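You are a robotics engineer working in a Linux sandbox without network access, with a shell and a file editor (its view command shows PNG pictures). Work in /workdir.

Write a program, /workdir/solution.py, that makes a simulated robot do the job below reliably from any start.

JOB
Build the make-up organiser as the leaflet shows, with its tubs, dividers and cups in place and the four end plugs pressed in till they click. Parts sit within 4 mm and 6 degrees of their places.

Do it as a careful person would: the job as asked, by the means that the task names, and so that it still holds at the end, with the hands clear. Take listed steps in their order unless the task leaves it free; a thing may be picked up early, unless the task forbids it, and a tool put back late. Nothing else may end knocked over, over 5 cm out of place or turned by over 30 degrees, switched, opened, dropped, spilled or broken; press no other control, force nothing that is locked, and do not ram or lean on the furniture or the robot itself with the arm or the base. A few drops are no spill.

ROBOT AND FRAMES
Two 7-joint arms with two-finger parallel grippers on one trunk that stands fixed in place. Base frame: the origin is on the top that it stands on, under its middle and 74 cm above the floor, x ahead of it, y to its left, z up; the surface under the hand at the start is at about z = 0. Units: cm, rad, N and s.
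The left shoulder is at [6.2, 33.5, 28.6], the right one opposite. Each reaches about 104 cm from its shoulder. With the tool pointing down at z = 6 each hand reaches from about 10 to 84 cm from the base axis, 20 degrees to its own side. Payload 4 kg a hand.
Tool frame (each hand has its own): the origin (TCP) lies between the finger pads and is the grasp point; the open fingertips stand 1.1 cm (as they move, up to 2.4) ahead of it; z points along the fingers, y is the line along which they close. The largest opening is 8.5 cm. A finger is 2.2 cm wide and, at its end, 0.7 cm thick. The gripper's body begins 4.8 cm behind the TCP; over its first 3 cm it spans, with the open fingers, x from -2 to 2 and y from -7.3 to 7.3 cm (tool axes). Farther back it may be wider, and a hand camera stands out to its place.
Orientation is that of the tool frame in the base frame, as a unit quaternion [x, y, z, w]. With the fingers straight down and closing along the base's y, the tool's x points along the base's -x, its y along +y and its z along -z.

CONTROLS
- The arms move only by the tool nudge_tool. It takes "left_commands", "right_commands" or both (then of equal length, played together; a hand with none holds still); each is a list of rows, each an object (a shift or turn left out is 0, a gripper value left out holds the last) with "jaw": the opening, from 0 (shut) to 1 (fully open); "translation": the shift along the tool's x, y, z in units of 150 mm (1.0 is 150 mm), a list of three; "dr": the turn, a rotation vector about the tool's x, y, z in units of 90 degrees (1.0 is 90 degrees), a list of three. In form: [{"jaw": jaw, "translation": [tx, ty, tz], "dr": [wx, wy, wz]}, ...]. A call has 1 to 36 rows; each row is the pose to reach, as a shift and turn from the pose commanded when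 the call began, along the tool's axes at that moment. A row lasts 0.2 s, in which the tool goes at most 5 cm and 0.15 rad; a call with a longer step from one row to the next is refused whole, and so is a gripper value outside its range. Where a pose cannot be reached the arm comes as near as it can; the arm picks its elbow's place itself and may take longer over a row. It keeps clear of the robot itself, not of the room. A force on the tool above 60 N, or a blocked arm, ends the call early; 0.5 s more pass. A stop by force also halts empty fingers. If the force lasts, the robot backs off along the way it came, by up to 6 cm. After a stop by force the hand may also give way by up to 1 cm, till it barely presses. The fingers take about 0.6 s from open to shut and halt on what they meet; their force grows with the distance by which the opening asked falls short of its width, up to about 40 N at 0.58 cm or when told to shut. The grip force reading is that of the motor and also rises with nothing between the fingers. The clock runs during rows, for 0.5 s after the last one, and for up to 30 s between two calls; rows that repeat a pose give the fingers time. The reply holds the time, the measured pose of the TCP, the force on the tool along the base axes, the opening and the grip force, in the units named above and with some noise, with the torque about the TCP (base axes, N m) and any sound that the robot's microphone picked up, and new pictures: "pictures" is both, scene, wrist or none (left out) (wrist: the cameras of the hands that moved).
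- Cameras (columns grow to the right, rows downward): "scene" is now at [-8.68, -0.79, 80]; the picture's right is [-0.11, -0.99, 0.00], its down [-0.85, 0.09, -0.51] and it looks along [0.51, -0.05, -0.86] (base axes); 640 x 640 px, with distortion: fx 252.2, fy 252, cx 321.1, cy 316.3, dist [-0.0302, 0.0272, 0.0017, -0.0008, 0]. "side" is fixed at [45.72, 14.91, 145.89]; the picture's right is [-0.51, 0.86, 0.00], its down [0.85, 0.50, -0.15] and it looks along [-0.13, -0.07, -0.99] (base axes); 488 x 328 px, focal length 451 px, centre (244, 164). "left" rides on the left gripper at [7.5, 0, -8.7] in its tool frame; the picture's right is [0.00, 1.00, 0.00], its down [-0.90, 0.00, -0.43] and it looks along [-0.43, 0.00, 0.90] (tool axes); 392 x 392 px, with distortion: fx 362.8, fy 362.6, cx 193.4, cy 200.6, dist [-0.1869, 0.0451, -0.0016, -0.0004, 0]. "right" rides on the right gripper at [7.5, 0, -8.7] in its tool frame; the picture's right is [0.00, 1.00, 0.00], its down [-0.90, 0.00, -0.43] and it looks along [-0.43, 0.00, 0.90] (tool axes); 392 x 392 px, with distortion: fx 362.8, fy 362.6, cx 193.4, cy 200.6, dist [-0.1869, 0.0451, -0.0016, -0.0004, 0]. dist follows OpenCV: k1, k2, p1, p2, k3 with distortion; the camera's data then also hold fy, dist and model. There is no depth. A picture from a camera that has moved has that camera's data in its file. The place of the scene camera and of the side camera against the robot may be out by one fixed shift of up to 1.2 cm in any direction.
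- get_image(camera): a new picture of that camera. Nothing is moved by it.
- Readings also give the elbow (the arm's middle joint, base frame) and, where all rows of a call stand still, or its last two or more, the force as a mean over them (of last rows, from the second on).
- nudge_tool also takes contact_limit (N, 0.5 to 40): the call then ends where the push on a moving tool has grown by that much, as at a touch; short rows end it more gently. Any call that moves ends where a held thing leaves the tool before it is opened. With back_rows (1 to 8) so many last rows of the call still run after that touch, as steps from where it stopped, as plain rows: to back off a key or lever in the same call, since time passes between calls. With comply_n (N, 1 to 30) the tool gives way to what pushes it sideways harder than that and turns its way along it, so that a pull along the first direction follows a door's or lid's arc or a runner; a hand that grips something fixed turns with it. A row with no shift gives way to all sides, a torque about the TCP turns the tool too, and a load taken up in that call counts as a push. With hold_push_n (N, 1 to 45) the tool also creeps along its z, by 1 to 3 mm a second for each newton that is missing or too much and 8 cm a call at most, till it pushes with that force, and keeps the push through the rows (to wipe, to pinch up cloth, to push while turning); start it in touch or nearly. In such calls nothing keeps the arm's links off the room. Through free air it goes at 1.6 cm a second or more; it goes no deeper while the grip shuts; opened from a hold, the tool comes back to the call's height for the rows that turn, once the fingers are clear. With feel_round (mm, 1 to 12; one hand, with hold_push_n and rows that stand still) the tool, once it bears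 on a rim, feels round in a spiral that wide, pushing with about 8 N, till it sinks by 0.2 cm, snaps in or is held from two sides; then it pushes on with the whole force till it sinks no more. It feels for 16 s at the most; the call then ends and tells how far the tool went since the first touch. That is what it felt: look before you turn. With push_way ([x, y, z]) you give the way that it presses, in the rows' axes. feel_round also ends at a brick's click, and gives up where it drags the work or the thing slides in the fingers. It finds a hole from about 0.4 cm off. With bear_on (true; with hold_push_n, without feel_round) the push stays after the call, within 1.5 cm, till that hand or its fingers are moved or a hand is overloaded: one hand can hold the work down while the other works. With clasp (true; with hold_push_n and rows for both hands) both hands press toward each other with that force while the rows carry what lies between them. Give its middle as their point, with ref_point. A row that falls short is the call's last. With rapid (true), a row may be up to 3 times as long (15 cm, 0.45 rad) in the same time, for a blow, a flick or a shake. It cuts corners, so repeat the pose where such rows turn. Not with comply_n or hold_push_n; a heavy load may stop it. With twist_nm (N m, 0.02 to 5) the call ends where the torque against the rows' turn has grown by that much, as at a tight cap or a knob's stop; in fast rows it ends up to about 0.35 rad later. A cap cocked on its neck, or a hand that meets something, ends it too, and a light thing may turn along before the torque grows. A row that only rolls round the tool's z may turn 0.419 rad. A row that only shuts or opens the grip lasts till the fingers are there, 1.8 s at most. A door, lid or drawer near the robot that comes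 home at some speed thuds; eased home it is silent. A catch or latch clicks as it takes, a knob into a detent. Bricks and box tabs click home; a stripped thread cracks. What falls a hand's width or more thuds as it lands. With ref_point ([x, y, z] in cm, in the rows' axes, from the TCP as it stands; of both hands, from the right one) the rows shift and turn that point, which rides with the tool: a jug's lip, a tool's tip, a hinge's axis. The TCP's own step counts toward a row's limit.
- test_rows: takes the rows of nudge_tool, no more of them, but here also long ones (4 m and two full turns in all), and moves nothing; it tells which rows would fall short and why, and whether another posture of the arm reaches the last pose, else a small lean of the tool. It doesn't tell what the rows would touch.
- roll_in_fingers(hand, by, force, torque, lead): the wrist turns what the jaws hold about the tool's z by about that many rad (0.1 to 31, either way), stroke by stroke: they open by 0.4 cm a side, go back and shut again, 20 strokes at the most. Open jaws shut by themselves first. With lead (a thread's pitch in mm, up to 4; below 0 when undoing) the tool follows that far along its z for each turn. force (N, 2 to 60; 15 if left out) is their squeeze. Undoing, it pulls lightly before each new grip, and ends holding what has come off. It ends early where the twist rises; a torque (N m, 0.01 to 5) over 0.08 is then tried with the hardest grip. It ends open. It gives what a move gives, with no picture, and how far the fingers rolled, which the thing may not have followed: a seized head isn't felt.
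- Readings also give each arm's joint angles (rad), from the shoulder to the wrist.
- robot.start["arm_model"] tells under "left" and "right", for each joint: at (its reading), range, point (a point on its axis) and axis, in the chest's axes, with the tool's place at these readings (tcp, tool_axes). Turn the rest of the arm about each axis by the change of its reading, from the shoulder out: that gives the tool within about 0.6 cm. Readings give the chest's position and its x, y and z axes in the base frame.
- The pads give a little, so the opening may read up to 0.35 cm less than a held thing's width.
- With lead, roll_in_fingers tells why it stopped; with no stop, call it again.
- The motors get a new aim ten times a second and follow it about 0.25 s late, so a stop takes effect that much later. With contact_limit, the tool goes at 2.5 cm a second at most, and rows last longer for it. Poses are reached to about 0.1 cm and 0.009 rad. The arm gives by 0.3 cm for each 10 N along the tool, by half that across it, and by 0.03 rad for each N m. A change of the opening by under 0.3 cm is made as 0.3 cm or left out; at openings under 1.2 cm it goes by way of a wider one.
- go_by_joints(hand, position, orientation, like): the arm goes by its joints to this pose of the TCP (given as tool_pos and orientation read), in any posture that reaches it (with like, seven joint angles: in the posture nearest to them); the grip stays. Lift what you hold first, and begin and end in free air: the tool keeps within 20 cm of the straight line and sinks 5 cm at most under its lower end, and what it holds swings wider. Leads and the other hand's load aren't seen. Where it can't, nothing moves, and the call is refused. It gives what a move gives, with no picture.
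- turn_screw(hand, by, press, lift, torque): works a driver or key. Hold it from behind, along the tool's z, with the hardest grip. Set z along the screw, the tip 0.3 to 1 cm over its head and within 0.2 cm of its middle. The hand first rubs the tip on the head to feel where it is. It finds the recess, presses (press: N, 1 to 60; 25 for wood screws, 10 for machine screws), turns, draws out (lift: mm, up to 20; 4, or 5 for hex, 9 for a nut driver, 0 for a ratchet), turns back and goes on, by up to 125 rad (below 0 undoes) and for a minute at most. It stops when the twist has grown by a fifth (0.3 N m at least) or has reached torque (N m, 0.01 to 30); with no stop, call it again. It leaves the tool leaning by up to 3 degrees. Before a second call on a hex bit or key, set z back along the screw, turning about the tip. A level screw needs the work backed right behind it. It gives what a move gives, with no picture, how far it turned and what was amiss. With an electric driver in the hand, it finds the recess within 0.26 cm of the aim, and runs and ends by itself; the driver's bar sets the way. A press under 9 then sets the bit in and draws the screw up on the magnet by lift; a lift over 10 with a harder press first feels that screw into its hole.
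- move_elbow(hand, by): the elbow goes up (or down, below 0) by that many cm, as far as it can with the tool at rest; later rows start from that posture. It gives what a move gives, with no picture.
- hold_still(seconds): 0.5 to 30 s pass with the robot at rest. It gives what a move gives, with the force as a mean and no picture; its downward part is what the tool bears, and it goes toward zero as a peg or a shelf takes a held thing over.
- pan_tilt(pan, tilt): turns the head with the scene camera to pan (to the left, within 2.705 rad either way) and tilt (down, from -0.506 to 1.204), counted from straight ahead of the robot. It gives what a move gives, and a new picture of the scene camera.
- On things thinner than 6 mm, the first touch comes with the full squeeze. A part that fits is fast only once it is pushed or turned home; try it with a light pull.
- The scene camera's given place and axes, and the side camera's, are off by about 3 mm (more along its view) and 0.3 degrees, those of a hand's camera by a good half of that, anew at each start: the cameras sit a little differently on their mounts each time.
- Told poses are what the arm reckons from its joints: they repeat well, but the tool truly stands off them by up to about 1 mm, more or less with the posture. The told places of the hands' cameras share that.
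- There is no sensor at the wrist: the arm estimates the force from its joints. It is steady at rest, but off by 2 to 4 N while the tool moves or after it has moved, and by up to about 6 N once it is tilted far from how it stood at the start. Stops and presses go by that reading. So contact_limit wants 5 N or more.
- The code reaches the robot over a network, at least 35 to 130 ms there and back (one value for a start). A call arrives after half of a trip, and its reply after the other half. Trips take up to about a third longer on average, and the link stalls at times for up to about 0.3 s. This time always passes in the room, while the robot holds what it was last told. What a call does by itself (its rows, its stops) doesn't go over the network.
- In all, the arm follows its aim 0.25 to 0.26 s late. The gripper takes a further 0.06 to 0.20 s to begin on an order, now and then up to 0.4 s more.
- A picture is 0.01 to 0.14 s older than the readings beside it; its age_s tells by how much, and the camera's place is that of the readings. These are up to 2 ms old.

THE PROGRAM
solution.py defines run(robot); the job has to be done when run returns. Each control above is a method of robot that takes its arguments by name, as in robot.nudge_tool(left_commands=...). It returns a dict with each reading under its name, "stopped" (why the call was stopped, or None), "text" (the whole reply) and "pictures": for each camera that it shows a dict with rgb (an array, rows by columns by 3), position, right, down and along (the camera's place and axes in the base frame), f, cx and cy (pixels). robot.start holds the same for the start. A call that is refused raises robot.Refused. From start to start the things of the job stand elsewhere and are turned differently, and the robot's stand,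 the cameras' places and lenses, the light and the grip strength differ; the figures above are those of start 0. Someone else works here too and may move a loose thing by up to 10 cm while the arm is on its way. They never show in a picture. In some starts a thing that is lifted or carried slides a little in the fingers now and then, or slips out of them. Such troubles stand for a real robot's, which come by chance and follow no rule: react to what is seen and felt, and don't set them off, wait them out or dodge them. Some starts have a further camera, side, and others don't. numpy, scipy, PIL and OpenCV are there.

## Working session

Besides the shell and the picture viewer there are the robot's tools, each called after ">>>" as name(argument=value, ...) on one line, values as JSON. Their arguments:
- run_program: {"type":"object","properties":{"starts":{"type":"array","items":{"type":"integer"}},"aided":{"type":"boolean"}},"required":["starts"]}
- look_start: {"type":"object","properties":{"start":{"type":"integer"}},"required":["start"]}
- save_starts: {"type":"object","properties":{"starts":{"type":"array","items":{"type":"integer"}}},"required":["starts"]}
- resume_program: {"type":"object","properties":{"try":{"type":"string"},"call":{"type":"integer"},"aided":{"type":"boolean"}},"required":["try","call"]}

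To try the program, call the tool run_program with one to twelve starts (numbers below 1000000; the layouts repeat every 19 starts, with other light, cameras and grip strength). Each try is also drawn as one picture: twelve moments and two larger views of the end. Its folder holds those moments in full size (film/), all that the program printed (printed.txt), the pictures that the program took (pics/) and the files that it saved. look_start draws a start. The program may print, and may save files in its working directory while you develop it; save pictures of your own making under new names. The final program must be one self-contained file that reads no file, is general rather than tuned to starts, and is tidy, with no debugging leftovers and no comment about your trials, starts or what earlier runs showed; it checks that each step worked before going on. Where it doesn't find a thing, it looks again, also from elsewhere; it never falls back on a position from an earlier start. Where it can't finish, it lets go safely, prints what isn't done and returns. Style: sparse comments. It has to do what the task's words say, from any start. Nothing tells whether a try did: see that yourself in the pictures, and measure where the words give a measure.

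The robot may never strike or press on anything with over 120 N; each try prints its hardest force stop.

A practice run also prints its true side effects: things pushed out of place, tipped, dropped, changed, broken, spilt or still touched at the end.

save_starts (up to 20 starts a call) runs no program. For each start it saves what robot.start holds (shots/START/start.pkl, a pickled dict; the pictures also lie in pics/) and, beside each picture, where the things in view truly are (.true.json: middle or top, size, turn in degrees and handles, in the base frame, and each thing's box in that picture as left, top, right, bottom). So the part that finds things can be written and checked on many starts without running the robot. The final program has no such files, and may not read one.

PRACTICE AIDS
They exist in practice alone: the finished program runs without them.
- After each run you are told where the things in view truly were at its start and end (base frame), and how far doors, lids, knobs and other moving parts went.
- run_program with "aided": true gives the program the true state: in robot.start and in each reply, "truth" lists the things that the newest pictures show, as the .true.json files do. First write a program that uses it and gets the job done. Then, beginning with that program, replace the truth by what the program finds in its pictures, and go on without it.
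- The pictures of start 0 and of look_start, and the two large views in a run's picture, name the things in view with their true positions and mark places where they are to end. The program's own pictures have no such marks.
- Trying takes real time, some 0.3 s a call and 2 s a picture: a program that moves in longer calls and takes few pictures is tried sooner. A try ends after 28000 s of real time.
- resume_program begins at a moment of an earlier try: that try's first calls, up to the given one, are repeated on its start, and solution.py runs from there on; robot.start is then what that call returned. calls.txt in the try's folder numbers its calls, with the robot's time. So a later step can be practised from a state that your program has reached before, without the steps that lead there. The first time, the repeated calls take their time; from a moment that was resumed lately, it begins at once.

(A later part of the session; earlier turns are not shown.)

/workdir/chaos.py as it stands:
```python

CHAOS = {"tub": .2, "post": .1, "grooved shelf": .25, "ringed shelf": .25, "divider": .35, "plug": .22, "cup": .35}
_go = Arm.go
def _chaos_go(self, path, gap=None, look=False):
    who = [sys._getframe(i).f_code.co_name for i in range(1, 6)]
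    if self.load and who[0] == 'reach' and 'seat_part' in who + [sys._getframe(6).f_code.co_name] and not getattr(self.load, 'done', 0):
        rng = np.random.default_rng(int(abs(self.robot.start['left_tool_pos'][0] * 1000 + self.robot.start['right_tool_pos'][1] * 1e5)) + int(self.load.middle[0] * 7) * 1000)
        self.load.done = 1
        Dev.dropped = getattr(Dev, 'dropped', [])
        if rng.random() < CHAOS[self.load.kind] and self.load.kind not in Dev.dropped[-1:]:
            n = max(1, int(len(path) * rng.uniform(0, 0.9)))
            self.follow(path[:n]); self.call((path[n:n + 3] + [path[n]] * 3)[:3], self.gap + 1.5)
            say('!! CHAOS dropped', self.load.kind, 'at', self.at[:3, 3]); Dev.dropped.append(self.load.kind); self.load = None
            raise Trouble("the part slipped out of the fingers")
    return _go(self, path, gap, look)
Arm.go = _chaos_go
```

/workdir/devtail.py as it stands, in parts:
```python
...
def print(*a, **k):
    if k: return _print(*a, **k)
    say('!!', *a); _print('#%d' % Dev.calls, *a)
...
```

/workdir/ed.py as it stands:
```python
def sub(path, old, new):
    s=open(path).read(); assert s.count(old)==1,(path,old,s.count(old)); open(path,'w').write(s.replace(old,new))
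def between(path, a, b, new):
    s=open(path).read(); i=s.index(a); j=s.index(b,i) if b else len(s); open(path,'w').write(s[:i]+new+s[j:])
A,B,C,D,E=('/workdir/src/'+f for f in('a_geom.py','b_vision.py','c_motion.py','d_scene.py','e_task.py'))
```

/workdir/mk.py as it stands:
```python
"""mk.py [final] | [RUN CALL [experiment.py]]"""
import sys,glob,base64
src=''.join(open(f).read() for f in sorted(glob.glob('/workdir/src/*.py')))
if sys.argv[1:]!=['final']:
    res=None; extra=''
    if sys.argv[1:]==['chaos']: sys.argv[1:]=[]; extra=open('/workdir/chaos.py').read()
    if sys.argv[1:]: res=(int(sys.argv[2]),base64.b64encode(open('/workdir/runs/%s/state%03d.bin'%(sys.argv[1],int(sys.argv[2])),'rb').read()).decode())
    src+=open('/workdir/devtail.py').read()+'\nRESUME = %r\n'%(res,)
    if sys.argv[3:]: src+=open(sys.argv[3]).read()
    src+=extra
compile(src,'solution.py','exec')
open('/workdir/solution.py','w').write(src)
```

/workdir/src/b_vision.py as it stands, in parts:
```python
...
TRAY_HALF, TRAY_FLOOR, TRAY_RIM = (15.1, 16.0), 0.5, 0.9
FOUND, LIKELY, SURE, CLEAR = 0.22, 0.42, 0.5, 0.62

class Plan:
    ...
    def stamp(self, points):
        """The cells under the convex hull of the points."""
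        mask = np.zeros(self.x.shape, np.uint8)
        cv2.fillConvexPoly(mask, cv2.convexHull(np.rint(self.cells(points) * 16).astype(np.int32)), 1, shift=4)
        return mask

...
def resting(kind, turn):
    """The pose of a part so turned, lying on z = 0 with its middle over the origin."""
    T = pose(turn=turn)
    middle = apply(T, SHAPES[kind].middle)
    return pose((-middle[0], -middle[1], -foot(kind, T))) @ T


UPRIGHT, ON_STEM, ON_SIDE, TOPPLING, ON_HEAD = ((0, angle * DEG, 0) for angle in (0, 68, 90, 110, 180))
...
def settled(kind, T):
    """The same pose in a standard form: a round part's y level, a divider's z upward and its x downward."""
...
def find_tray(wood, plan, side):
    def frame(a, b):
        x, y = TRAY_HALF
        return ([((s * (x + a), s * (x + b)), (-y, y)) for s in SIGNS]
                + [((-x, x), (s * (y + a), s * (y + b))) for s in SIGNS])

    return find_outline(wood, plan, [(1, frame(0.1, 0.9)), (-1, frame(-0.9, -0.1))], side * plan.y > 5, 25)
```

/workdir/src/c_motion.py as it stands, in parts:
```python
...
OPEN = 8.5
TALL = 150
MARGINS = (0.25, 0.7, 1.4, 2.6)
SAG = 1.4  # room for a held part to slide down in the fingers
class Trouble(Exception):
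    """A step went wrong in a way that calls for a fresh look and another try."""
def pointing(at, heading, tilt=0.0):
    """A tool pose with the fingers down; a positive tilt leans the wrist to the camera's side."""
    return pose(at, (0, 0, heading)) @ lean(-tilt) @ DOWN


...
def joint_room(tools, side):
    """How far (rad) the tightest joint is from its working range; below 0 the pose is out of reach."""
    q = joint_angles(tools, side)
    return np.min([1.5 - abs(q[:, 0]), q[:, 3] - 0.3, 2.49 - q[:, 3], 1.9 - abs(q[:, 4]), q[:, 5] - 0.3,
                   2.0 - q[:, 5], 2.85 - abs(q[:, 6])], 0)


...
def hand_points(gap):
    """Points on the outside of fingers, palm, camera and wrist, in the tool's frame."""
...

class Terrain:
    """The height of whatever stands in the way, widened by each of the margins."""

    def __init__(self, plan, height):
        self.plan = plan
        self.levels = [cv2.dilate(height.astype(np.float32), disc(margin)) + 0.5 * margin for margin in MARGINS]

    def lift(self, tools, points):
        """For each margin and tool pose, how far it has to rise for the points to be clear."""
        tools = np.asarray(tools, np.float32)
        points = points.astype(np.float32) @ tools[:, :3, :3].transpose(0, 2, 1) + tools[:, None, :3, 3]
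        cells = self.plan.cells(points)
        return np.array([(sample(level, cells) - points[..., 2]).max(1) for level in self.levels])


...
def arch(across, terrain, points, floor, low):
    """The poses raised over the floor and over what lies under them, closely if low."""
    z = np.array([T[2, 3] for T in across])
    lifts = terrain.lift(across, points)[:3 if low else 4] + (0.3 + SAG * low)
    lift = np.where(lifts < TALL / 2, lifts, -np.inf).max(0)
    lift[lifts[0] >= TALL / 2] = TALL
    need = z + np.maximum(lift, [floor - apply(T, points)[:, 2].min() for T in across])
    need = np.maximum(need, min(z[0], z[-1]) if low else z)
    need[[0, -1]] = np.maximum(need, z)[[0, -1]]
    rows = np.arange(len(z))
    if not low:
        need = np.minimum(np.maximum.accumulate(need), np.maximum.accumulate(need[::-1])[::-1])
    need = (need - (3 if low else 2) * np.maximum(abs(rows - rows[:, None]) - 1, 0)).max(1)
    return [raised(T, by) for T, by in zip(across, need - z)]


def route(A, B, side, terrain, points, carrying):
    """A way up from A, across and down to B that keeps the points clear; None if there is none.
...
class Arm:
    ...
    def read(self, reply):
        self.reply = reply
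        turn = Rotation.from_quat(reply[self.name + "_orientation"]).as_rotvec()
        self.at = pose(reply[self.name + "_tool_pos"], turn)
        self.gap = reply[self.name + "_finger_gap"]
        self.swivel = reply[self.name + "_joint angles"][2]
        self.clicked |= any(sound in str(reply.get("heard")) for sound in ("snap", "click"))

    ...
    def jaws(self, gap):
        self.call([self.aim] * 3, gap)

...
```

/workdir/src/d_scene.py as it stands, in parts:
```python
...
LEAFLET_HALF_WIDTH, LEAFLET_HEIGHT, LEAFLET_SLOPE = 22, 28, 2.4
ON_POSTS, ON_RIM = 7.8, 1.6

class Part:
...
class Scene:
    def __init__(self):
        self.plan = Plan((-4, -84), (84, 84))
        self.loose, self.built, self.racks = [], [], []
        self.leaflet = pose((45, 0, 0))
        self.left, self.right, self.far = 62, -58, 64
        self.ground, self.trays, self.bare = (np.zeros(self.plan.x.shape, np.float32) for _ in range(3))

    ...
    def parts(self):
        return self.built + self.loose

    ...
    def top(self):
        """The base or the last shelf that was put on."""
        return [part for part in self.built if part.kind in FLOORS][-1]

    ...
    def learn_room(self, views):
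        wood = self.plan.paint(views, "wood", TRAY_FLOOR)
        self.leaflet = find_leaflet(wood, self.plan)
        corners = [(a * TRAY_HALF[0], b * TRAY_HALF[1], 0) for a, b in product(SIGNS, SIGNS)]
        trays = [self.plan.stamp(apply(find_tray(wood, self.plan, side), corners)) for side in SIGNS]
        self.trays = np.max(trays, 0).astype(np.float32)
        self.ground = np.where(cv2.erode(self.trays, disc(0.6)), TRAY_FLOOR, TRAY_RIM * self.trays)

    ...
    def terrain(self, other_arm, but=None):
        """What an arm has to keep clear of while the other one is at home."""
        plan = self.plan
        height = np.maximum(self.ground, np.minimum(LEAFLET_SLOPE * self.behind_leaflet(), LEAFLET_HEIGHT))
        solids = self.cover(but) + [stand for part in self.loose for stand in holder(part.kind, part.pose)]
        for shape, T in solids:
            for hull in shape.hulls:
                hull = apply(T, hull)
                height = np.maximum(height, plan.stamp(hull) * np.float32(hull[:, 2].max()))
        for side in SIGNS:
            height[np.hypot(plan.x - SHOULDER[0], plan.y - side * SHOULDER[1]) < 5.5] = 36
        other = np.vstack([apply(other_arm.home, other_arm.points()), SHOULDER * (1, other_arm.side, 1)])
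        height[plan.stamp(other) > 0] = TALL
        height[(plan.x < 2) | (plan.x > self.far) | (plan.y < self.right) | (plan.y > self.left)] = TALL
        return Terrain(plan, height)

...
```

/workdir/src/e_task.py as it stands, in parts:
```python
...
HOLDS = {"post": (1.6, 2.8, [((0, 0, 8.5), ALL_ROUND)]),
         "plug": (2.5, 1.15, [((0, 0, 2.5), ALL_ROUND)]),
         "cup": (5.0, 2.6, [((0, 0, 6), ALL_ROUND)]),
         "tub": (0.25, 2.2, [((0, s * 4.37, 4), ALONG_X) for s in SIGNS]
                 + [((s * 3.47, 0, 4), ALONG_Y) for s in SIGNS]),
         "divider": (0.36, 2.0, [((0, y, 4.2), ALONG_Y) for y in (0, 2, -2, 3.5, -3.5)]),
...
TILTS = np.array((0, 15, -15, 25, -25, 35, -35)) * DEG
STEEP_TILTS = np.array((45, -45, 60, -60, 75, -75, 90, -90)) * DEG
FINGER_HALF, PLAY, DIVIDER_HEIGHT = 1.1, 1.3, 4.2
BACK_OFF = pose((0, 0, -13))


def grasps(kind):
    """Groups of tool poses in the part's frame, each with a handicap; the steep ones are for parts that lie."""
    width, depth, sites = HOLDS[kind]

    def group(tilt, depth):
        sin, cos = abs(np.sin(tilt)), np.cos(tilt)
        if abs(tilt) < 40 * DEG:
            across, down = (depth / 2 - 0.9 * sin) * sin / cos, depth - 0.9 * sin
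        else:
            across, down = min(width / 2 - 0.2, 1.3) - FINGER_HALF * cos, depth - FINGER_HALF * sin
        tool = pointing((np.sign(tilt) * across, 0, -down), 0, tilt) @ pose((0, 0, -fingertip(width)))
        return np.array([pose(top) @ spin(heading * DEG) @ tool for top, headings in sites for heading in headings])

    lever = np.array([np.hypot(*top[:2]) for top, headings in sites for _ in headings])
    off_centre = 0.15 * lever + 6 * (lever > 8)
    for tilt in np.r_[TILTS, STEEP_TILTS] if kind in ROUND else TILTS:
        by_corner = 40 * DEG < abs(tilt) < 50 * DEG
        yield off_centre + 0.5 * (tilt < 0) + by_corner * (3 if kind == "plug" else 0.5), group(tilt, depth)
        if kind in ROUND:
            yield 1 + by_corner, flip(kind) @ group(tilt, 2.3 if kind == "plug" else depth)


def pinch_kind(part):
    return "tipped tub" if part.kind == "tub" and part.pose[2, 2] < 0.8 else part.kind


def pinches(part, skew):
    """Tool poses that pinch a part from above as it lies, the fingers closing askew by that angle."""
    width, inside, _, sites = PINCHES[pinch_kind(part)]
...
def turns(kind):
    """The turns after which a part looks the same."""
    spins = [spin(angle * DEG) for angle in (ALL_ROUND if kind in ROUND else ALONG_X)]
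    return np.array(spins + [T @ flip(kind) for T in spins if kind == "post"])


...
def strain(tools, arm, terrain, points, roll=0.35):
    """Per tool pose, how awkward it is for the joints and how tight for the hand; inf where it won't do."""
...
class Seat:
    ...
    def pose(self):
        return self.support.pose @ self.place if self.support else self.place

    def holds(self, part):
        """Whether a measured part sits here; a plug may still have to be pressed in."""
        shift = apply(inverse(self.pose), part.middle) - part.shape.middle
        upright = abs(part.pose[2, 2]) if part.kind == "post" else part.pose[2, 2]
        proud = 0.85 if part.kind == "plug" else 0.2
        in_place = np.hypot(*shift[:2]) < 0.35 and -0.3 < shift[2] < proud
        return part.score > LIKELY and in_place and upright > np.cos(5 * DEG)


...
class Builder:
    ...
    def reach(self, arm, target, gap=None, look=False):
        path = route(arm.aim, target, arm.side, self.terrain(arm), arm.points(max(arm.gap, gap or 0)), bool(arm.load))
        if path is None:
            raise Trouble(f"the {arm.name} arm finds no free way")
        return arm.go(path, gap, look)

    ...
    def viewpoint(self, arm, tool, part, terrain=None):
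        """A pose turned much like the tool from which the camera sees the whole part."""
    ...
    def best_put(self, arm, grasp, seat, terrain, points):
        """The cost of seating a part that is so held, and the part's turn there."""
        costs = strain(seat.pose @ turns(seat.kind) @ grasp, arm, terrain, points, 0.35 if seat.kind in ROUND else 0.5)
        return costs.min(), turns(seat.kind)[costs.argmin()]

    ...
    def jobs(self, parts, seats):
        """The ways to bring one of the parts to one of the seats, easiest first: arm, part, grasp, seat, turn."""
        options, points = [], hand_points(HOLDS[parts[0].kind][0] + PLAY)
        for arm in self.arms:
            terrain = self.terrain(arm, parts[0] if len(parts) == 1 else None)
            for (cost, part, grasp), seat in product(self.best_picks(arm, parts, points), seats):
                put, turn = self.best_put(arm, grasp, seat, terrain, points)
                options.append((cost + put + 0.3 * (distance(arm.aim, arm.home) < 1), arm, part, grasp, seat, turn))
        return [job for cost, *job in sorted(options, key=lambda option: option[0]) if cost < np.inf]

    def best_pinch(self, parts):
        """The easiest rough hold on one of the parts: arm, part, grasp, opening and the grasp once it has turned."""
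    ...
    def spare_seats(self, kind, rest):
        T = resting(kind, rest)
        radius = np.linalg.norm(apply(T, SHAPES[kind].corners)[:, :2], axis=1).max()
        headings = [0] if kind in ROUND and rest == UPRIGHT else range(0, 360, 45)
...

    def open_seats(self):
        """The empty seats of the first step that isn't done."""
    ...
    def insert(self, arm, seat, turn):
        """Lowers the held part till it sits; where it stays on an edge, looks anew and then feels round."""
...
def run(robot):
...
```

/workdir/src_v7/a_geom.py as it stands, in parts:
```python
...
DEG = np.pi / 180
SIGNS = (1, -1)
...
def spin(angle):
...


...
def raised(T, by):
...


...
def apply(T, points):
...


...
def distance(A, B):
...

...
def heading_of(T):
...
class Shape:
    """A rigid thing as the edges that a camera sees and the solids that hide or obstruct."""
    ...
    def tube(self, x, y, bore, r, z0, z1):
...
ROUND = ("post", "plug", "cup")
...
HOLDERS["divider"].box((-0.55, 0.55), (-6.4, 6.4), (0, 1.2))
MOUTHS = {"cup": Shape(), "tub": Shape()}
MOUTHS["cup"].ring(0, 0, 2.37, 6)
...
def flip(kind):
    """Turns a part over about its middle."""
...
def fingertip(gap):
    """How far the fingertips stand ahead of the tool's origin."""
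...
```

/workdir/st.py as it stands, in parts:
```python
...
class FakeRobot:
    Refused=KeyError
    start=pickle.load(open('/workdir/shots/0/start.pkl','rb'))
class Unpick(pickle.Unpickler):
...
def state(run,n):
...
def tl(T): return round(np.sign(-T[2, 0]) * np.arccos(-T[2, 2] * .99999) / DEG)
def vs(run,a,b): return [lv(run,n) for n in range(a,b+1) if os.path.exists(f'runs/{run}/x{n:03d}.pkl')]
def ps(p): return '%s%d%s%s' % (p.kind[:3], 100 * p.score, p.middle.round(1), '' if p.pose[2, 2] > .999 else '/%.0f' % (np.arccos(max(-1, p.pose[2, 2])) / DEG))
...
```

```bash
cd /workdir && cat > /tmp/e1.py <<'EOF'
import sys,re
sys.path.insert(0,'/workdir')
from ed import *
sub(A,'''MOUTHS = {"cup"''','''PLUG_RING = Shape()
PLUG_RING.tube(0, 0, 0, 1.35, 0, 0.9)
MOUTHS = {"cup"''')
sub(B,'''FOUND, LIKELY''','''TRAY_RINGS = [(-8.4, -12.25), (0.6, -12.25)]
FOUND, LIKELY''')
sub(D,'''self.loose, self.built, self.racks = [], [], []''','''self.loose, self.built, self.racks, self.rings = [], [], [], []''')
sub(D,'''        trays = [self.plan.stamp(apply(find_tray(wood, self.plan, side), corners)) for side in SIGNS]
        self.trays = np.max(trays, 0).astype(np.float32)
''','''        trays = [find_tray(wood, self.plan, side) for side in SIGNS]
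        self.rings = [T @ pose((x, side * y, TRAY_FLOOR)) for T, side in zip(trays, SIGNS) for x, y in TRAY_RINGS]
        self.trays = np.max([self.plan.stamp(apply(T, corners)) for T in trays], 0).astype(np.float32)
''')
sub(D,'''        for shape, T in solids:
            for hull in shape.hulls:
                hull = apply(T, hull)
''','''        solids += [(PLUG_RING, T) for T in self.rings if not (but and distance(T, but.pose) < 0.6)]
        for shape, T in solids:
            for hull in shape.hulls:
                hull = apply(T, hull)
''')
sub(D,'''        other = np.vstack([apply(other_arm.home''','''        height[np.hypot(np.maximum(plan.x, 0), plan.y) < MAST_RADIUS] = 60
        other = np.vstack([apply(other_arm.home''')
sub(D,'''(plan.x < 2) |''','''(plan.x < -3.5) |''')
sub(D,'''ON_POSTS, ON_RIM = 7.8, 1.6''','''ON_POSTS, ON_RIM, MAST_RADIUS = 7.8, 1.6, 5''')
between(E,'def grasps(kind):','def pinch_kind','''def grasps(kind):
    """Groups of tool poses in the part's frame, each with a handicap; the steep ones are for parts that lie."""
    width, depth, sites = HOLDS[kind]

    def group(tilt, depth):
        sin, cos = abs(np.sin(tilt)), np.cos(tilt)
        if abs(tilt) > 40 * DEG:
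            across, down = min(width / 2 - 0.2, 1.3) - FINGER_HALF * cos, depth - FINGER_HALF * sin
        elif kind == "plug":  # so short a head needs the pads' lowest corner right by it
            across, down = FINGER_HALF * cos - 0.5, depth - FINGER_HALF * sin
        else:
            across, down = (depth / 2 - 0.9 * sin) * sin / cos, depth - 0.9 * sin
        tool = pointing((np.sign(tilt) * across, 0, -down), 0, tilt) @ pose((0, 0, -fingertip(width)))
        return np.array([pose(top) @ spin(heading * DEG) @ tool for top, headings in sites for heading in headings])

    lever = np.array([np.hypot(*top[:2]) for top, headings in sites for _ in headings])
    off_centre = 0.15 * lever + 6 * (lever > 8)
    for tilt in np.r_[TILTS, STEEP_TILTS] if kind in ROUND else TILTS:
        by_corner = 40 * DEG < abs(tilt) < 50 * DEG
        handicap = off_centre + 0.5 * (tilt < 0) + by_corner * (3 if kind == "plug" else 0.5)
        yield handicap, group(tilt, depth)
        if kind == "plug":
            yield handicap + 5, group(tilt, PLUG_HEAD)
        if kind in ROUND:
            yield 1 + by_corner, flip(kind) @ group(tilt, 2.3 if kind == "plug" else depth)


''')
sub(E,'''"plug": (2.5, 1.15,''','''"plug": (2.5, 1.9,''')
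sub(E,'''FINGER_HALF, PLAY, DIVIDER_HEIGHT = 1.1, 1.3, 4.2''','''FINGER_HALF, PLAY, DIVIDER_HEIGHT = 1.1, 1.3, 4.2
PLUG_HEAD, PLUG_PROUD = 1.2, 0.85  # how tall a plug's head is, and how high it stands at most till it is pressed''')
sub(E,'''        proud = 0.85 if part.kind == "plug" else 0.2''','''        proud = PLUG_PROUD if part.kind == "plug" else 0.2''')
sub(E,'''        costs = strain(seat.pose @ turns(seat.kind) @ grasp, arm, terrain, points, 0.35 if seat.kind in ROUND else 0.5)
''','''        place = raised(seat.pose, PLUG_PROUD) if seat.kind == "plug" and seat.support else seat.pose
        costs = strain(place @ turns(seat.kind) @ grasp, arm, terrain, points, 0.35 if seat.kind in ROUND else 0.5)
''')
sub(E,'''        options, points = [], hand_points(HOLDS[parts[0].kind][0] + PLAY)
''','''        width = HOLDS[parts[0].kind][0]
        options, points = [], np.vstack([hand_points(width + PLAY), pad_ends(width)])
''')
sub(C,'''class Terrain:''','''def pad_ends(gap):
    return np.array([(x, s * gap / 2, fingertip(gap)) for x in (-1.1, -0.55, 0, 0.55, 1.1) for s in SIGNS])


class Terrain:''')
EOF
python /tmp/e1.py && cat > r3.py <<'EOF'
from st import *
import glob,re
from multiprocessing import Pool
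def load(run,n):
    b=state(run,n); V=vs(run,1,140); S=V[:12]
    for v in S: v.camera=next(a.camera for a in b.arms if a.name==v.hand_name)
    sc=Scene(); sc.learn_room(S); b.scene.rings=sc.rings
    return b
def one(run):
    L=open('runs/%s/log.txt'%run).read()
    for n in re.findall(r'== plug after call (\d+)',L):
        b=load(run,int(n)); seats=b.open_seats(); parts=[p for p in b.scene.loose if p.kind=='plug']
        if not parts: continue
        t=time.time(); J=b.jobs(parts,seats); t=time.time()-t
        if not J: print(run[-2:],n,'no job'); continue
        arm,part,G,seat,turn=J[0]
        low=apply(G,pad_ends(2.5))[:,2].min()
        print(run[-2:],n,len(parts),arm.name,ps(part),'tilt',tl(G),'low %.2f'%low,'ring %.1f'%min(distance(T,part.pose) for T in b.scene.rings),'%.1fs'%t,flush=True)
if __name__=='__main__':
    Pool(2).map(one,[d.split('/')[1] for d in sorted(glob.glob('runs/034_start*'))])
EOF
time python r3.py | sort
```

```text
43 259 4 right plu75[ 29.6 -15.5   1.8] tilt 15 low 0.60 ring 0.1 1.4s
43 275 3 right plu75[ 29.6 -15.5   1.8] tilt 15 low 0.60 ring 0.1 0.9s
43 292 2 left plu79[29.8 24.   1.8] tilt 15 low 0.60 ring 0.1 0.7s
43 313 1 left plu79[29.8 24.   1.8] tilt 15 low 0.60 ring 0.1 0.4s
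44 265 4 right plu79[ 18.3 -16.3   1.8] tilt 15 low 0.60 ring 2.6 1.2s
44 286 3 left plu83[24.4 23.6  1.8] tilt 35 low 0.60 ring 3.5 0.8s
44 306 2 left plu83[14.6 26.8  1.8] tilt 35 low 0.60 ring 4.6 0.5s
44 326 1 left plu83[14.6 26.8  1.8] tilt 35 low 0.60 ring 4.6 0.3s
45 265 4 left plu80[35.7 28.   1.9] tilt 15 low 0.60 ring 3.9 1.1s
45 284 3 left plu80[35.7 28.   1.9] tilt 15 low 0.60 ring 3.9 0.7s
45 304 2 left plu84[30.  30.3  1.9] tilt 25 low 0.60 ring 0.2 0.6s
45 322 no job
45 339 1 right plu69[15.  10.9  1.3]/90 tilt -75 low 0.60 ring 24.1 0.3s
46 273 4 left plu87[32.3 15.2  1.8] tilt 15 low 0.60 ring 3.5 1.2s
46 291 3 left plu87[32.3 15.2  1.8] tilt 15 low 0.60 ring 3.5 0.9s
46 308 2 right plu77[ 17.7 -26.9   1.9] tilt 25 low 0.60 ring 3.2 0.5s
46 327 1 right plu81[ 28.2 -18.    1.4] tilt 25 low 1.30 ring 6.6 0.3s
47 254 4 left plu81[25.  25.3  1.9] tilt 25 low 0.60 ring 0.1 1.2s
47 270 3 left plu81[25.  25.3  1.9] tilt 25 low 0.60 ring 0.1 0.9s
47 299 3 left plu81[25.  25.3  1.9] tilt 35 low 0.60 ring 0.1 0.9s
47 317 2 left plu81[25.  25.3  1.9] tilt 25 low 0.60 ring 0.1 0.6s
47 336 1 left plu88[27.4 19.6  1.4] tilt 35 low 0.60 ring 6.1 0.3s
48 280 4 right plu78[ 30.2 -16.7   1.9] tilt 15 low 0.60 ring 3.9 1.3s
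48 313 4 left plu78[30.6 19.9  1.9] tilt 25 low 0.60 ring 0.1 1.2s
48 333 3 left plu78[30.6 19.9  1.9] tilt 25 low 0.60 ring 0.1 0.9s
48 355 2 left plu80[23.8 21.9  1.9] tilt 25 low 0.60 ring 2.8 0.6s
48 369 no job
48 394 1 right plu65[34.1 -8.4  1.3]/90 tilt -60 low 0.60 ring 10.2 0.3s
49 229 4 right plu78[ 35.9 -22.4   1.9] tilt 15 low 0.60 ring 3.2 1.2s
49 245 3 right plu73[ 23.7 -21.4   1.8] tilt 25 low 0.60 ring 0.2 1.0s
49 264 2 right plu73[ 23.7 -21.4   1.8] tilt 25 low 0.60 ring 0.2 0.7s
49 281 1 right plu73[ 23.7 -21.4   1.8] tilt 25 low 0.60 ring 0.2 0.4s
51 322 4 right plu77[ 23.8 -13.4   1.8] tilt 15 low 0.60 ring 5.5 1.3s
51 367 4 left plu86[33.  19.7  1.3] tilt 35 low 0.60 ring 6.5 1.1s
51 390 3 left plu86[33.  19.7  1.3] tilt 35 low 0.60 ring 6.5 0.8s
51 411 2 left plu86[33.  19.7  1.3] tilt 35 low 0.60 ring 6.5 0.5s
51 428 1 left plu49[42.5 16.2 19.8]/68 tilt 45 low 0.60 ring 21.8 0.3s
51 467 no job
51 484 1 right plu70[18.5 -5.7  1.2]/68 tilt 60 low 0.60 ring 11.6 0.3s
52 288 4 left plu82[33.6 26.8  1.8] tilt 15 low 0.60 ring 3.9 1.4s
52 307 3 left plu82[33.6 26.8  1.8] tilt 15 low 0.60 ring 3.9 0.9s
52 327 2 left plu85[41.9 19.6  1.3] tilt 25 low 0.60 ring 6.4 0.6s
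52 346 1 left plu85[41.9 19.6  1.3] tilt 25 low 0.60 ring 6.4 0.3s
54 281 4 right plu77[ 30.  -24.3   1.8] tilt 15 low 0.60 ring 0.1 1.5s
54 301 3 right plu77[ 30.  -24.3   1.8] tilt 15 low 0.60 ring 0.1 1.0s
54 323 2 left plu80[30.7 16.9  1.9] tilt 15 low 0.60 ring 4.5 0.7s
54 344 1 left plu79[35.5 14.9  1.9] tilt 15 low 0.60 ring 0.2 0.4s
57 262 4 right plu86[ 36.4 -22.9   1.8] tilt 15 low 0.60 ring 2.6 1.2s
57 282 3 left plu86[41.9 10.2  1.7] tilt 0 low 0.60 ring 3.3 0.9s
57 304 2 right plu77[ 27.1 -26.1   1.8] tilt 35 low 0.60 ring 3.9 0.7s
57 321 1 right plu77[ 27.1 -26.1   1.8] tilt 35 low 0.60 ring 3.9 0.4s
58 279 4 right plu87[16.9 -9.1  1.3] tilt 25 low 0.60 ring 8.3 1.2s
58 299 3 left plu83[21.3 30.6  1.8] tilt 35 low 0.60 ring 3.7 0.8s
58 321 2 left plu83[21.3 30.6  1.8] tilt 35 low 0.60 ring 3.7 0.6s
58 340 1 left plu86[36.9 -6.8  1.9] tilt 35 low 0.60 ring 3.7 0.4s
real	1m46.008s
user	3m13.973s
sys	0m8.080s
```

```bash
cd /workdir && cat > r4.py <<'EOF'
from r3 import *
run='031_start40'
L=open('runs/%s/log.txt'%run).read()
n=int(re.findall(r'== plug after call (\d+)',L)[-1])
b=load(run,n); seats=b.open_seats(); print(b.scene.top.pose[:3,3])
for p in b.scene.built: p.pressed=True
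def test(a):
    x,y,rest,h=a
    b.scene.loose=[p for p in b.scene.loose if p.kind!='plug']
    part=Part('plug',settled('plug',pose((x,y,0),(0,0,h*DEG))@resting('plug',rest))); b.scene.loose.append(part)
    J=b.jobs([part],seats); how='direct'
    if not J: J=[j for r in (UPRIGHT,ON_SIDE,TOPPLING,ON_HEAD) for j in b.jobs([part],b.spare_seats('plug',r))[:1]]; how='spare'
    if J: arm,_,G=J[0][:3]
    else:
        P=b.best_pinch([part]); how='pinch'
        if not P: return '%s none'%(a,)
        arm,_,G=P[:3]
    for a_ in b.arms: a_.aim=a_.home
    V=b.viewpoint(arm,part.pose@G,part)
    r1=route(arm.home,raised(part.pose@G,12) if V is None else V,arm.side,b.terrain(arm),arm.points(OPEN),False)
    r2=route(raised(part.pose@G,12) if V is None else V,raised(part.pose@G,3),arm.side,b.terrain(arm),arm.points(OPEN),False)
    return '%s %s %s tilt %d view %s routes %s %s'%((x,y,round(rest[1]/DEG),h),how,arm.name,tl(part.pose@G),V is not None,r1 is not None,r2 is not None)
if __name__=='__main__':
    for r in Pool(2).map(test,[(4.4,-7.4,ON_STEM,180),(4.4,-7.4,ON_SIDE,180),(4.4,-7.4,ON_SIDE,90),(7,0,ON_STEM,40),(7,0,ON_SIDE,100),(2,12,ON_STEM,0),(2,-18,ON_SIDE,30),(8,15,ON_SIDE,200),(8,-22,ON_STEM,300),(13,-33,ON_STEM,300),(5,45,ON_STEM,300),(12,-45,ON_SIDE,0)]): print(r)
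EOF
time python r4.py; python mk.py
```

```text
[29.62  9.31 16.8 ]
(4.4, -7.4, 68, 180) pinch left tilt 35 view True routes True False
(4.4, -7.4, 90, 180) spare right tilt 30 view True routes True False
(4.4, -7.4, 90, 90) pinch left tilt 35 view True routes True True
(7, 0, (0, 1.1868238913561442, 0), 40) none
(7, 0, (0, 1.5707963267948966, 0), 100) none
(2, 12, 68, 0) pinch right tilt 35 view False routes True True
(2, -18, 90, 30) direct right tilt 30 view True routes True True
(8, 15, 90, 200) spare right tilt -15 view True routes True True
(8, -22, 68, 300) pinch left tilt 35 view True routes True True
(13, -33, (0, 1.1868238913561442, 0), 300) none
(5, 45, 68, 300) pinch left tilt 35 view False routes True True
(12, -45, 90, 0) direct right tilt 30 view True routes True True
real	0m14.610s
user	0m24.160s
sys	0m0.376s
```

```bash
cd /workdir && cat > r5.py <<'EOF'
from r4 import *
for x,y,rest,h in [(4.4,-7.4,ON_STEM,180),(4.4,-7.4,ON_SIDE,180)]:
    b.scene.loose=[p for p in b.scene.loose if p.kind!='plug']
    part=Part('plug',settled('plug',pose((x,y,0),(0,0,h*DEG))@resting('plug',rest))); b.scene.loose.append(part)
    J=[j for r in (UPRIGHT,ON_SIDE,TOPPLING,ON_HEAD) for j in b.jobs([part],b.spare_seats('plug',r))[:1]]
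    arm,_,G=J[0][:3] if J else b.best_pinch([part])[:3]
    A=b.viewpoint(arm,part.pose@G,part); B=raised(part.pose@G,3); ter=b.terrain(arm)
    print(arm.name,A[:3,3],heading_of(A)/DEG,B[:3,3],heading_of(B)/DEG)
    for pts in (arm.points(OPEN),arm.points(3.8)):
        ac=[A]+between(A,B,4); print(ter.lift(ac,pts).round(0)); ac=arch(ac,ter,pts,10.5,False)
        print(np.array([T[2,3] for T in ac]),joint_room(ac,arm.side))
EOF
python r5.py
```

```text
[29.62  9.31 16.8 ]
left [  7.74 -10.5   13.38] 137.16381750390528 [ 4.62 -7.8   6.06] 137.16381750390528
[[-12.  -9.  -6.  -4.]
 [-12.  -9.  -6.  -4.]
 [-11.  -9.  -6.  -4.]
 [-10.  -8.  -5.  55.]]
[57.83 59.83 61.83 61.83] [-0.73 -0.74 -0.75 -0.74]
[[-11.  -8.  -6.  -3.]
 [-11.  -8.  -4.  -1.]
 [-10.  -6.  -2.  -0.]
 [ -8.  -5.  -2.  57.]]
[59.24 61.24 63.24 63.24] [-0.74 -0.75 -0.75 -0.75]
right [12.83 -7.4  19.43] 180.0 [ 5.47 -7.4   5.81] 180.0
[[-7. -7. -4. -0.  1. -5. 55.]
 [-7. -5. -1.  2.  1. 54. 55.]
 [-5. -4. -1.  2.  5. 55. 56.]
 [-1. -0.  3.  5. 52. 56. 57.]]
[56.33 58.33 60.33 62.33 63.06 63.06 63.06] [-0.28 -0.34 -0.38 -0.43 -0.43 -0.41 -0.4 ]
[[-7. -7. -4. -0.  1. -4. -3.]
 [-7. -5. -1.  2.  1. -3. 52.]
 [-5. -4. -1.  2.  5. 55. 57.]
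 [-1. -0.  3.  5. 53. 56. 58.]]
[57.01 59.01 61.01 63.01 63.74 64.11 64.11] [-0.3  -0.36 -0.41 -0.46 -0.46 -0.44 -0.43]
```

```bash
cd /workdir && cat > /tmp/e2.py <<'EOF'
import sys,re
sys.path.insert(0,'/workdir')
from ed import *
sub(C,'''    lift = np.where(lifts < TALL / 2, lifts, -np.inf).max(0)
    lift[lifts[0] >= TALL / 2] = TALL
''','''    lift = np.where(lifts < CLIMB, lifts, -np.inf).max(0)
    lift[lifts[0] >= CLIMB] = TALL
''')
sub(C,'''TALL = 150
''','''TALL, CLIMB = 150, 34  # what stands for a wall, and how far a hand rises to get over something
''')
sub(D,'''< MAST_RADIUS] = 60''','''< MAST_RADIUS] = 74''')
sub(E,'''        if path is None:
            raise Trouble(f"the {arm.name} arm finds no free way")
''','''        if path is None and gap is not None and gap < arm.gap - 1:
            arm.jaws(gap)
            path = route(arm.aim, target, arm.side, self.terrain(arm), arm.points(), False)
        if path is None:
            raise Trouble(f"the {arm.name} arm finds no free way")
''')
EOF
python /tmp/e2.py; sed -i 's/raised(part.pose@G,3),arm.side,b.terrain(arm),arm.points(OPEN)/raised(part.pose@G,3),arm.side,b.terrain(arm),arm.points(4)/' r4.py; python r4.py; python mk.py
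```

```text
[29.62  9.31 16.8 ]
(4.4, -7.4, 68, 180) pinch left tilt 35 view True routes True True
(4.4, -7.4, 90, 180) spare right tilt 30 view True routes True True
(4.4, -7.4, 90, 90) pinch left tilt 35 view True routes True True
(7, 0, (0, 1.1868238913561442, 0), 40) none
(7, 0, (0, 1.5707963267948966, 0), 100) none
(2, 12, 68, 0) pinch right tilt 35 view False routes True True
(2, -18, 90, 30) direct right tilt 30 view True routes True True
(8, 15, 90, 200) spare right tilt -15 view True routes True True
(8, -22, 68, 300) pinch left tilt 35 view True routes True True
(13, -33, (0, 1.1868238913561442, 0), 300) none
(5, 45, 68, 300) pinch left tilt 35 view False routes True True
(12, -45, 90, 0) direct right tilt 30 view True routes True True
```

>>> run_program(starts=[59,72,64,69])

```text
start 59: the program ran to its end; ended at 1117 s after 358 calls; force stops 0; side effects: none; picture: runs/036_start59/film.png
truly, at the start (base frame, cm): rack base middle [29.7, 9.1, 1.3], turned 32.0 degrees; grooved shelf middle [42.3, 55.1, 2.0], turned 171.0 degrees; ringed shelf middle [44.0, -29.3, 2.0], turned 41.0 degrees; rack post middle [20.0, 42.6, 4.8], turned -90.0 degrees; rack post middle [20.0, 47.4, 4.8], turned -90.0 degrees; rack post middle [25.6, 42.6, 4.8], turned -90.0 degrees; rack post middle [25.6, 47.4, 4.8], turned -90.0 degrees; little tub middle [22.8, 54.0, 2.5], turned -90.0 degrees; brush cup middle [41.7, 30.2, 3.5], turned 120.0 degrees; shelf divider middle [22.7, 36.8, 2.6], turned -90.0 degrees; rack post middle [18.9, -21.0, 4.8], turned -91.0 degrees; rack post middle [18.8, -25.8, 4.8], turned -91.0 degrees; rack post middle [24.5, -21.1, 4.8], turned -91.0 degrees; rack post middle [24.4, -25.9, 4.8], turned -91.0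 degrees; little tub middle [21.5, -32.5, 2.5], turned -91.0 degrees; brush cup middle [40.7, -12.0, 3.5], turned 77.0 degrees
truly, at the end (base frame, cm): rack base middle [29.8, 9.0, 1.3], turned 32.0 degrees; grooved shelf middle [29.8, 9.0, 9.6], turned 32.0 degrees; ringed shelf middle [29.9, 9.0, 18.5], turned 32.0 degrees; rack post middle [18.7, 8.3, 13.9], turned -170.0 degrees; rack post middle [41.0, 9.7, 13.9], turned -91.0 degrees; rack post middle [24.3, -0.7, 5.1], turned 150.0 degrees; rack post middle [35.4, 18.7, 13.9], turned -137.0 degrees; little tub middle [33.4, 11.1, 2.8], turned -148.0 degrees; brush cup middle [33.5, 11.2, 21.6], turned 85.0 degrees; shelf divider middle [27.0, 7.1, 11.8], turned -148.0 degrees; rack post middle [40.9, 9.7, 5.1], turned -17.0 degrees; rack post middle [24.3, -0.7, 13.9], turned -167.0 degrees; rack post middle [35.3, 18.6, 5.1], turned 172.0 degrees; rack post middle [18.7, 8.3, 5.1], turned -135.0 degrees; little tub middle [26.3, 6.8, 2.8], turned -148.0 degrees; brush cup middle [26.3, 6.8, 21.6], turned 32.0 degrees
#358 The organiser is built.
#358 calls 358 real 1388 s

start 72: the program ran to its end; ended at 1080 s after 357 calls; force stops 0; side effects: none; picture: runs/036_start72/film.png
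truly, at the start (base frame, cm): rack base middle [32.7, 6.4, 1.3], turned -90.0 degrees; grooved shelf middle [40.7, 46.5, 2.2], turned -90.0 degrees; ringed shelf middle [43.3, -30.2, 2.0], turned -73.0 degrees; rack post middle [23.2, 42.3, 4.8], turned -90.0 degrees; rack post middle [23.2, 47.1, 4.8], turned -90.0 degrees; rack post middle [28.8, 42.3, 4.8], turned -90.0 degrees; rack post middle [28.8, 47.1, 4.8], turned -90.0 degrees; little tub middle [26.0, 53.7, 2.5], turned -90.0 degrees; brush cup middle [44.4, 23.6, 3.0], turned -67.0 degrees; shelf divider middle [26.0, 36.5, 2.6], turned -90.0 degrees; rack post middle [21.8, -22.6, 4.8], turned -93.0 degrees; rack post middle [21.6, -27.4, 4.8], turned -93.0 degrees; rack post middle [27.4, -22.8, 4.8], turned -93.0 degrees; rack post middle [27.2, -27.6, 4.8], turned -93.0 degrees; little tub middle [24.0, -34.1, 2.5], turned -93.0 degrees; brush cup middle [42.6, -11.6, 3.5], turned -93.0 degrees
truly, at the end (base frame, cm): rack base middle [32.7, 6.5, 1.3], turned -89.0 degrees; grooved shelf middle [32.8, 6.5, 9.6], turned -89.0 degrees; ringed shelf middle [32.8, 6.5, 18.5], turned -89.0 degrees; rack post middle [38.2, -3.2, 5.1], turned -115.0 degrees; rack post middle [38.0, 16.4, 13.9], turned 138.0 degrees; rack post middle [37.9, 16.4, 5.1], turned 127.0 degrees; rack post middle [27.6, -3.4, 5.1], turned 166.0 degrees; little tub middle [32.9, 2.4, 2.8], turned -89.0 degrees; brush cup middle [32.9, 2.3, 21.6], turned -59.0 degrees; shelf divider middle [32.8, 9.9, 11.8], turned -89.0 degrees; rack post middle [27.6, -3.4, 13.9], turned 159.0 degrees; rack post middle [38.2, -3.2, 13.9], turned -156.0 degrees; rack post middle [27.3, 16.3, 5.1], turned -139.0 degrees; rack post middle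 [27.4, 16.2, 13.9], turned -161.0 degrees; little tub middle [32.6, 10.8, 2.8], turned 91.0 degrees; brush cup middle [32.8, 10.8, 21.6], turned -135.0 degrees
#357 The organiser is built.
#357 calls 357 real 1355 s

start 64: the program ran to its end; ended at 1271 s after 408 calls; force stops 0; side effects: none; picture: runs/036_start64/film.png
truly, at the start (base frame, cm): rack base middle [33.2, 9.4, 1.3], turned -98.0 degrees; grooved shelf middle [45.7, 46.5, 2.2], turned -90.0 degrees; ringed shelf middle [47.9, -31.1, 2.0], turned 127.0 degrees; rack post middle [28.2, 42.3, 4.8], turned -90.0 degrees; rack post middle [28.2, 47.1, 4.8], turned -90.0 degrees; rack post middle [33.8, 42.3, 4.8], turned -90.0 degrees; rack post middle [33.8, 47.1, 4.8], turned -90.0 degrees; little tub middle [31.0, 53.7, 2.5], turned -90.0 degrees; brush cup middle [48.5, 30.3, 3.5], turned -90.0 degrees; shelf divider middle [31.0, 36.5, 2.6], turned -90.0 degrees; rack post middle [26.3, -21.3, 4.8], turned -97.0 degrees; rack post middle [25.7, -26.1, 4.8], turned -97.0 degrees; rack post middle [31.8, -22.0, 4.8], turned -97.0 degrees; rack post middle [31.2, -26.8, 4.8], turned -97.0 degrees; little tub middle [27.6, -33.0, 2.5], turned -97.0 degrees; brush cup middle [44.3, -10.7, 3.5], turned -36.0 degrees
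truly, at the end (base frame, cm): rack base middle [33.4, 9.4, 1.3], turned -98.0 degrees; grooved shelf middle [33.4, 9.4, 9.6], turned -98.0 degrees; ringed shelf middle [33.5, 9.4, 18.5], turned 82.0 degrees; rack post middle [26.9, 0.4, 13.9], turned -76.0 degrees; rack post middle [40.0, 18.4, 13.9], turned 48.0 degrees; rack post middle [37.3, -1.0, 5.1], turned 62.0 degrees; rack post middle [29.5, 19.8, 13.9], turned -146.0 degrees; little tub middle [34.0, 13.4, 2.8], turned -98.0 degrees; brush cup middle [32.9, 5.2, 21.6], turned 56.0 degrees; shelf divider middle [33.9, 12.8, 11.8], turned -98.0 degrees; rack post middle [40.0, 18.4, 5.1], turned -175.0 degrees; rack post middle [37.4, -1.0, 13.9], turned -154.0 degrees; rack post middle [26.8, 0.4, 5.1], turned -130.0 degrees; little tub middle [32.9, 5.3, 2.8], turned -98.0 degrees; brush cup middle [34.0, 13.6, 21.6], turned -19.0 degrees; shelf divider middle [33.0, 5.9, 11.8], turned -98.0 degrees
#408 The organiser is built.
#408 calls 408 real 1540 s

start 69: the program ran to its end; ended at 1328 s after 447 calls; force stops 0; side effects: none; picture: runs/036_start69/film.png
truly, at the start (base frame, cm): rack base middle [30.2, 4.8, 1.3], turned -177.0 degrees; grooved shelf middle [44.6, 47.1, 2.0], turned 167.0 degrees; ringed shelf middle [42.5, -34.5, 2.0], turned 59.0 degrees; rack post middle [21.7, 35.0, 4.8], turned -89.0 degrees; rack post middle [21.6, 39.8, 4.8], turned -89.0 degrees; rack post middle [27.3, 35.1, 4.8], turned -89.0 degrees; rack post middle [27.2, 39.9, 4.8], turned -89.0 degrees; little tub middle [24.3, 46.5, 2.5], turned -89.0 degrees; brush cup middle [39.2, 25.8, 3.5], turned 90.0 degrees; shelf divider middle [24.6, 29.3, 2.6], turned -89.0 degrees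; rack post middle [20.4, -25.0, 4.8], turned -93.0 degrees; rack post middle [20.1, -29.8, 4.8], turned -93.0 degrees; rack post middle [26.0, -25.3, 4.8], turned -93.0 degrees; rack post middle [25.7, -30.1, 4.8], turned -93.0 degrees; little tub middle [22.5, -36.5, 2.5], turned -93.0 degrees; brush cup middle [39.1, -15.1, 3.5], turned 16.0 degrees
truly, at the end (base frame, cm): rack base middle [30.2, 4.9, 1.3], turned -178.0 degrees; grooved shelf middle [30.2, 4.9, 9.6], turned 2.0 degrees; ringed shelf middle [30.3, 4.8, 18.5], turned 3.0 degrees; rack post middle [20.2, 9.7, 13.9], turned -114.0 degrees; rack post middle [40.3, 0.0, 13.9], turned 64.0 degrees; rack post middle [20.6, -0.9, 5.1], turned -94.0 degrees; rack post middle [39.8, 10.6, 13.9], turned 108.0 degrees; little tub middle [34.3, 5.0, 2.8], turned -178.0 degrees; brush cup middle [34.5, 5.0, 21.6], turned 55.0 degrees; shelf divider middle [26.8, 4.8, 11.8], turned -178.0 degrees; rack post middle [20.2, 9.7, 5.1], turned -161.0 degrees; rack post middle [20.7, -0.9, 13.9], turned -137.0 degrees; rack post middle [39.8, 10.6, 5.1], turned 162.0 degrees; rack post middle [40.2, 0.0, 5.1], turned -23.0 degrees; little tub middle [26.0, 4.8, 2.8], turned 2.0 degrees; brush cup middle [26.1, 4.7, 21.6], turned 38.0 degrees
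#376 Trouble: the plug isn't where it was.
#447 The organiser is built.
#447 calls 447 real 1567 s
```

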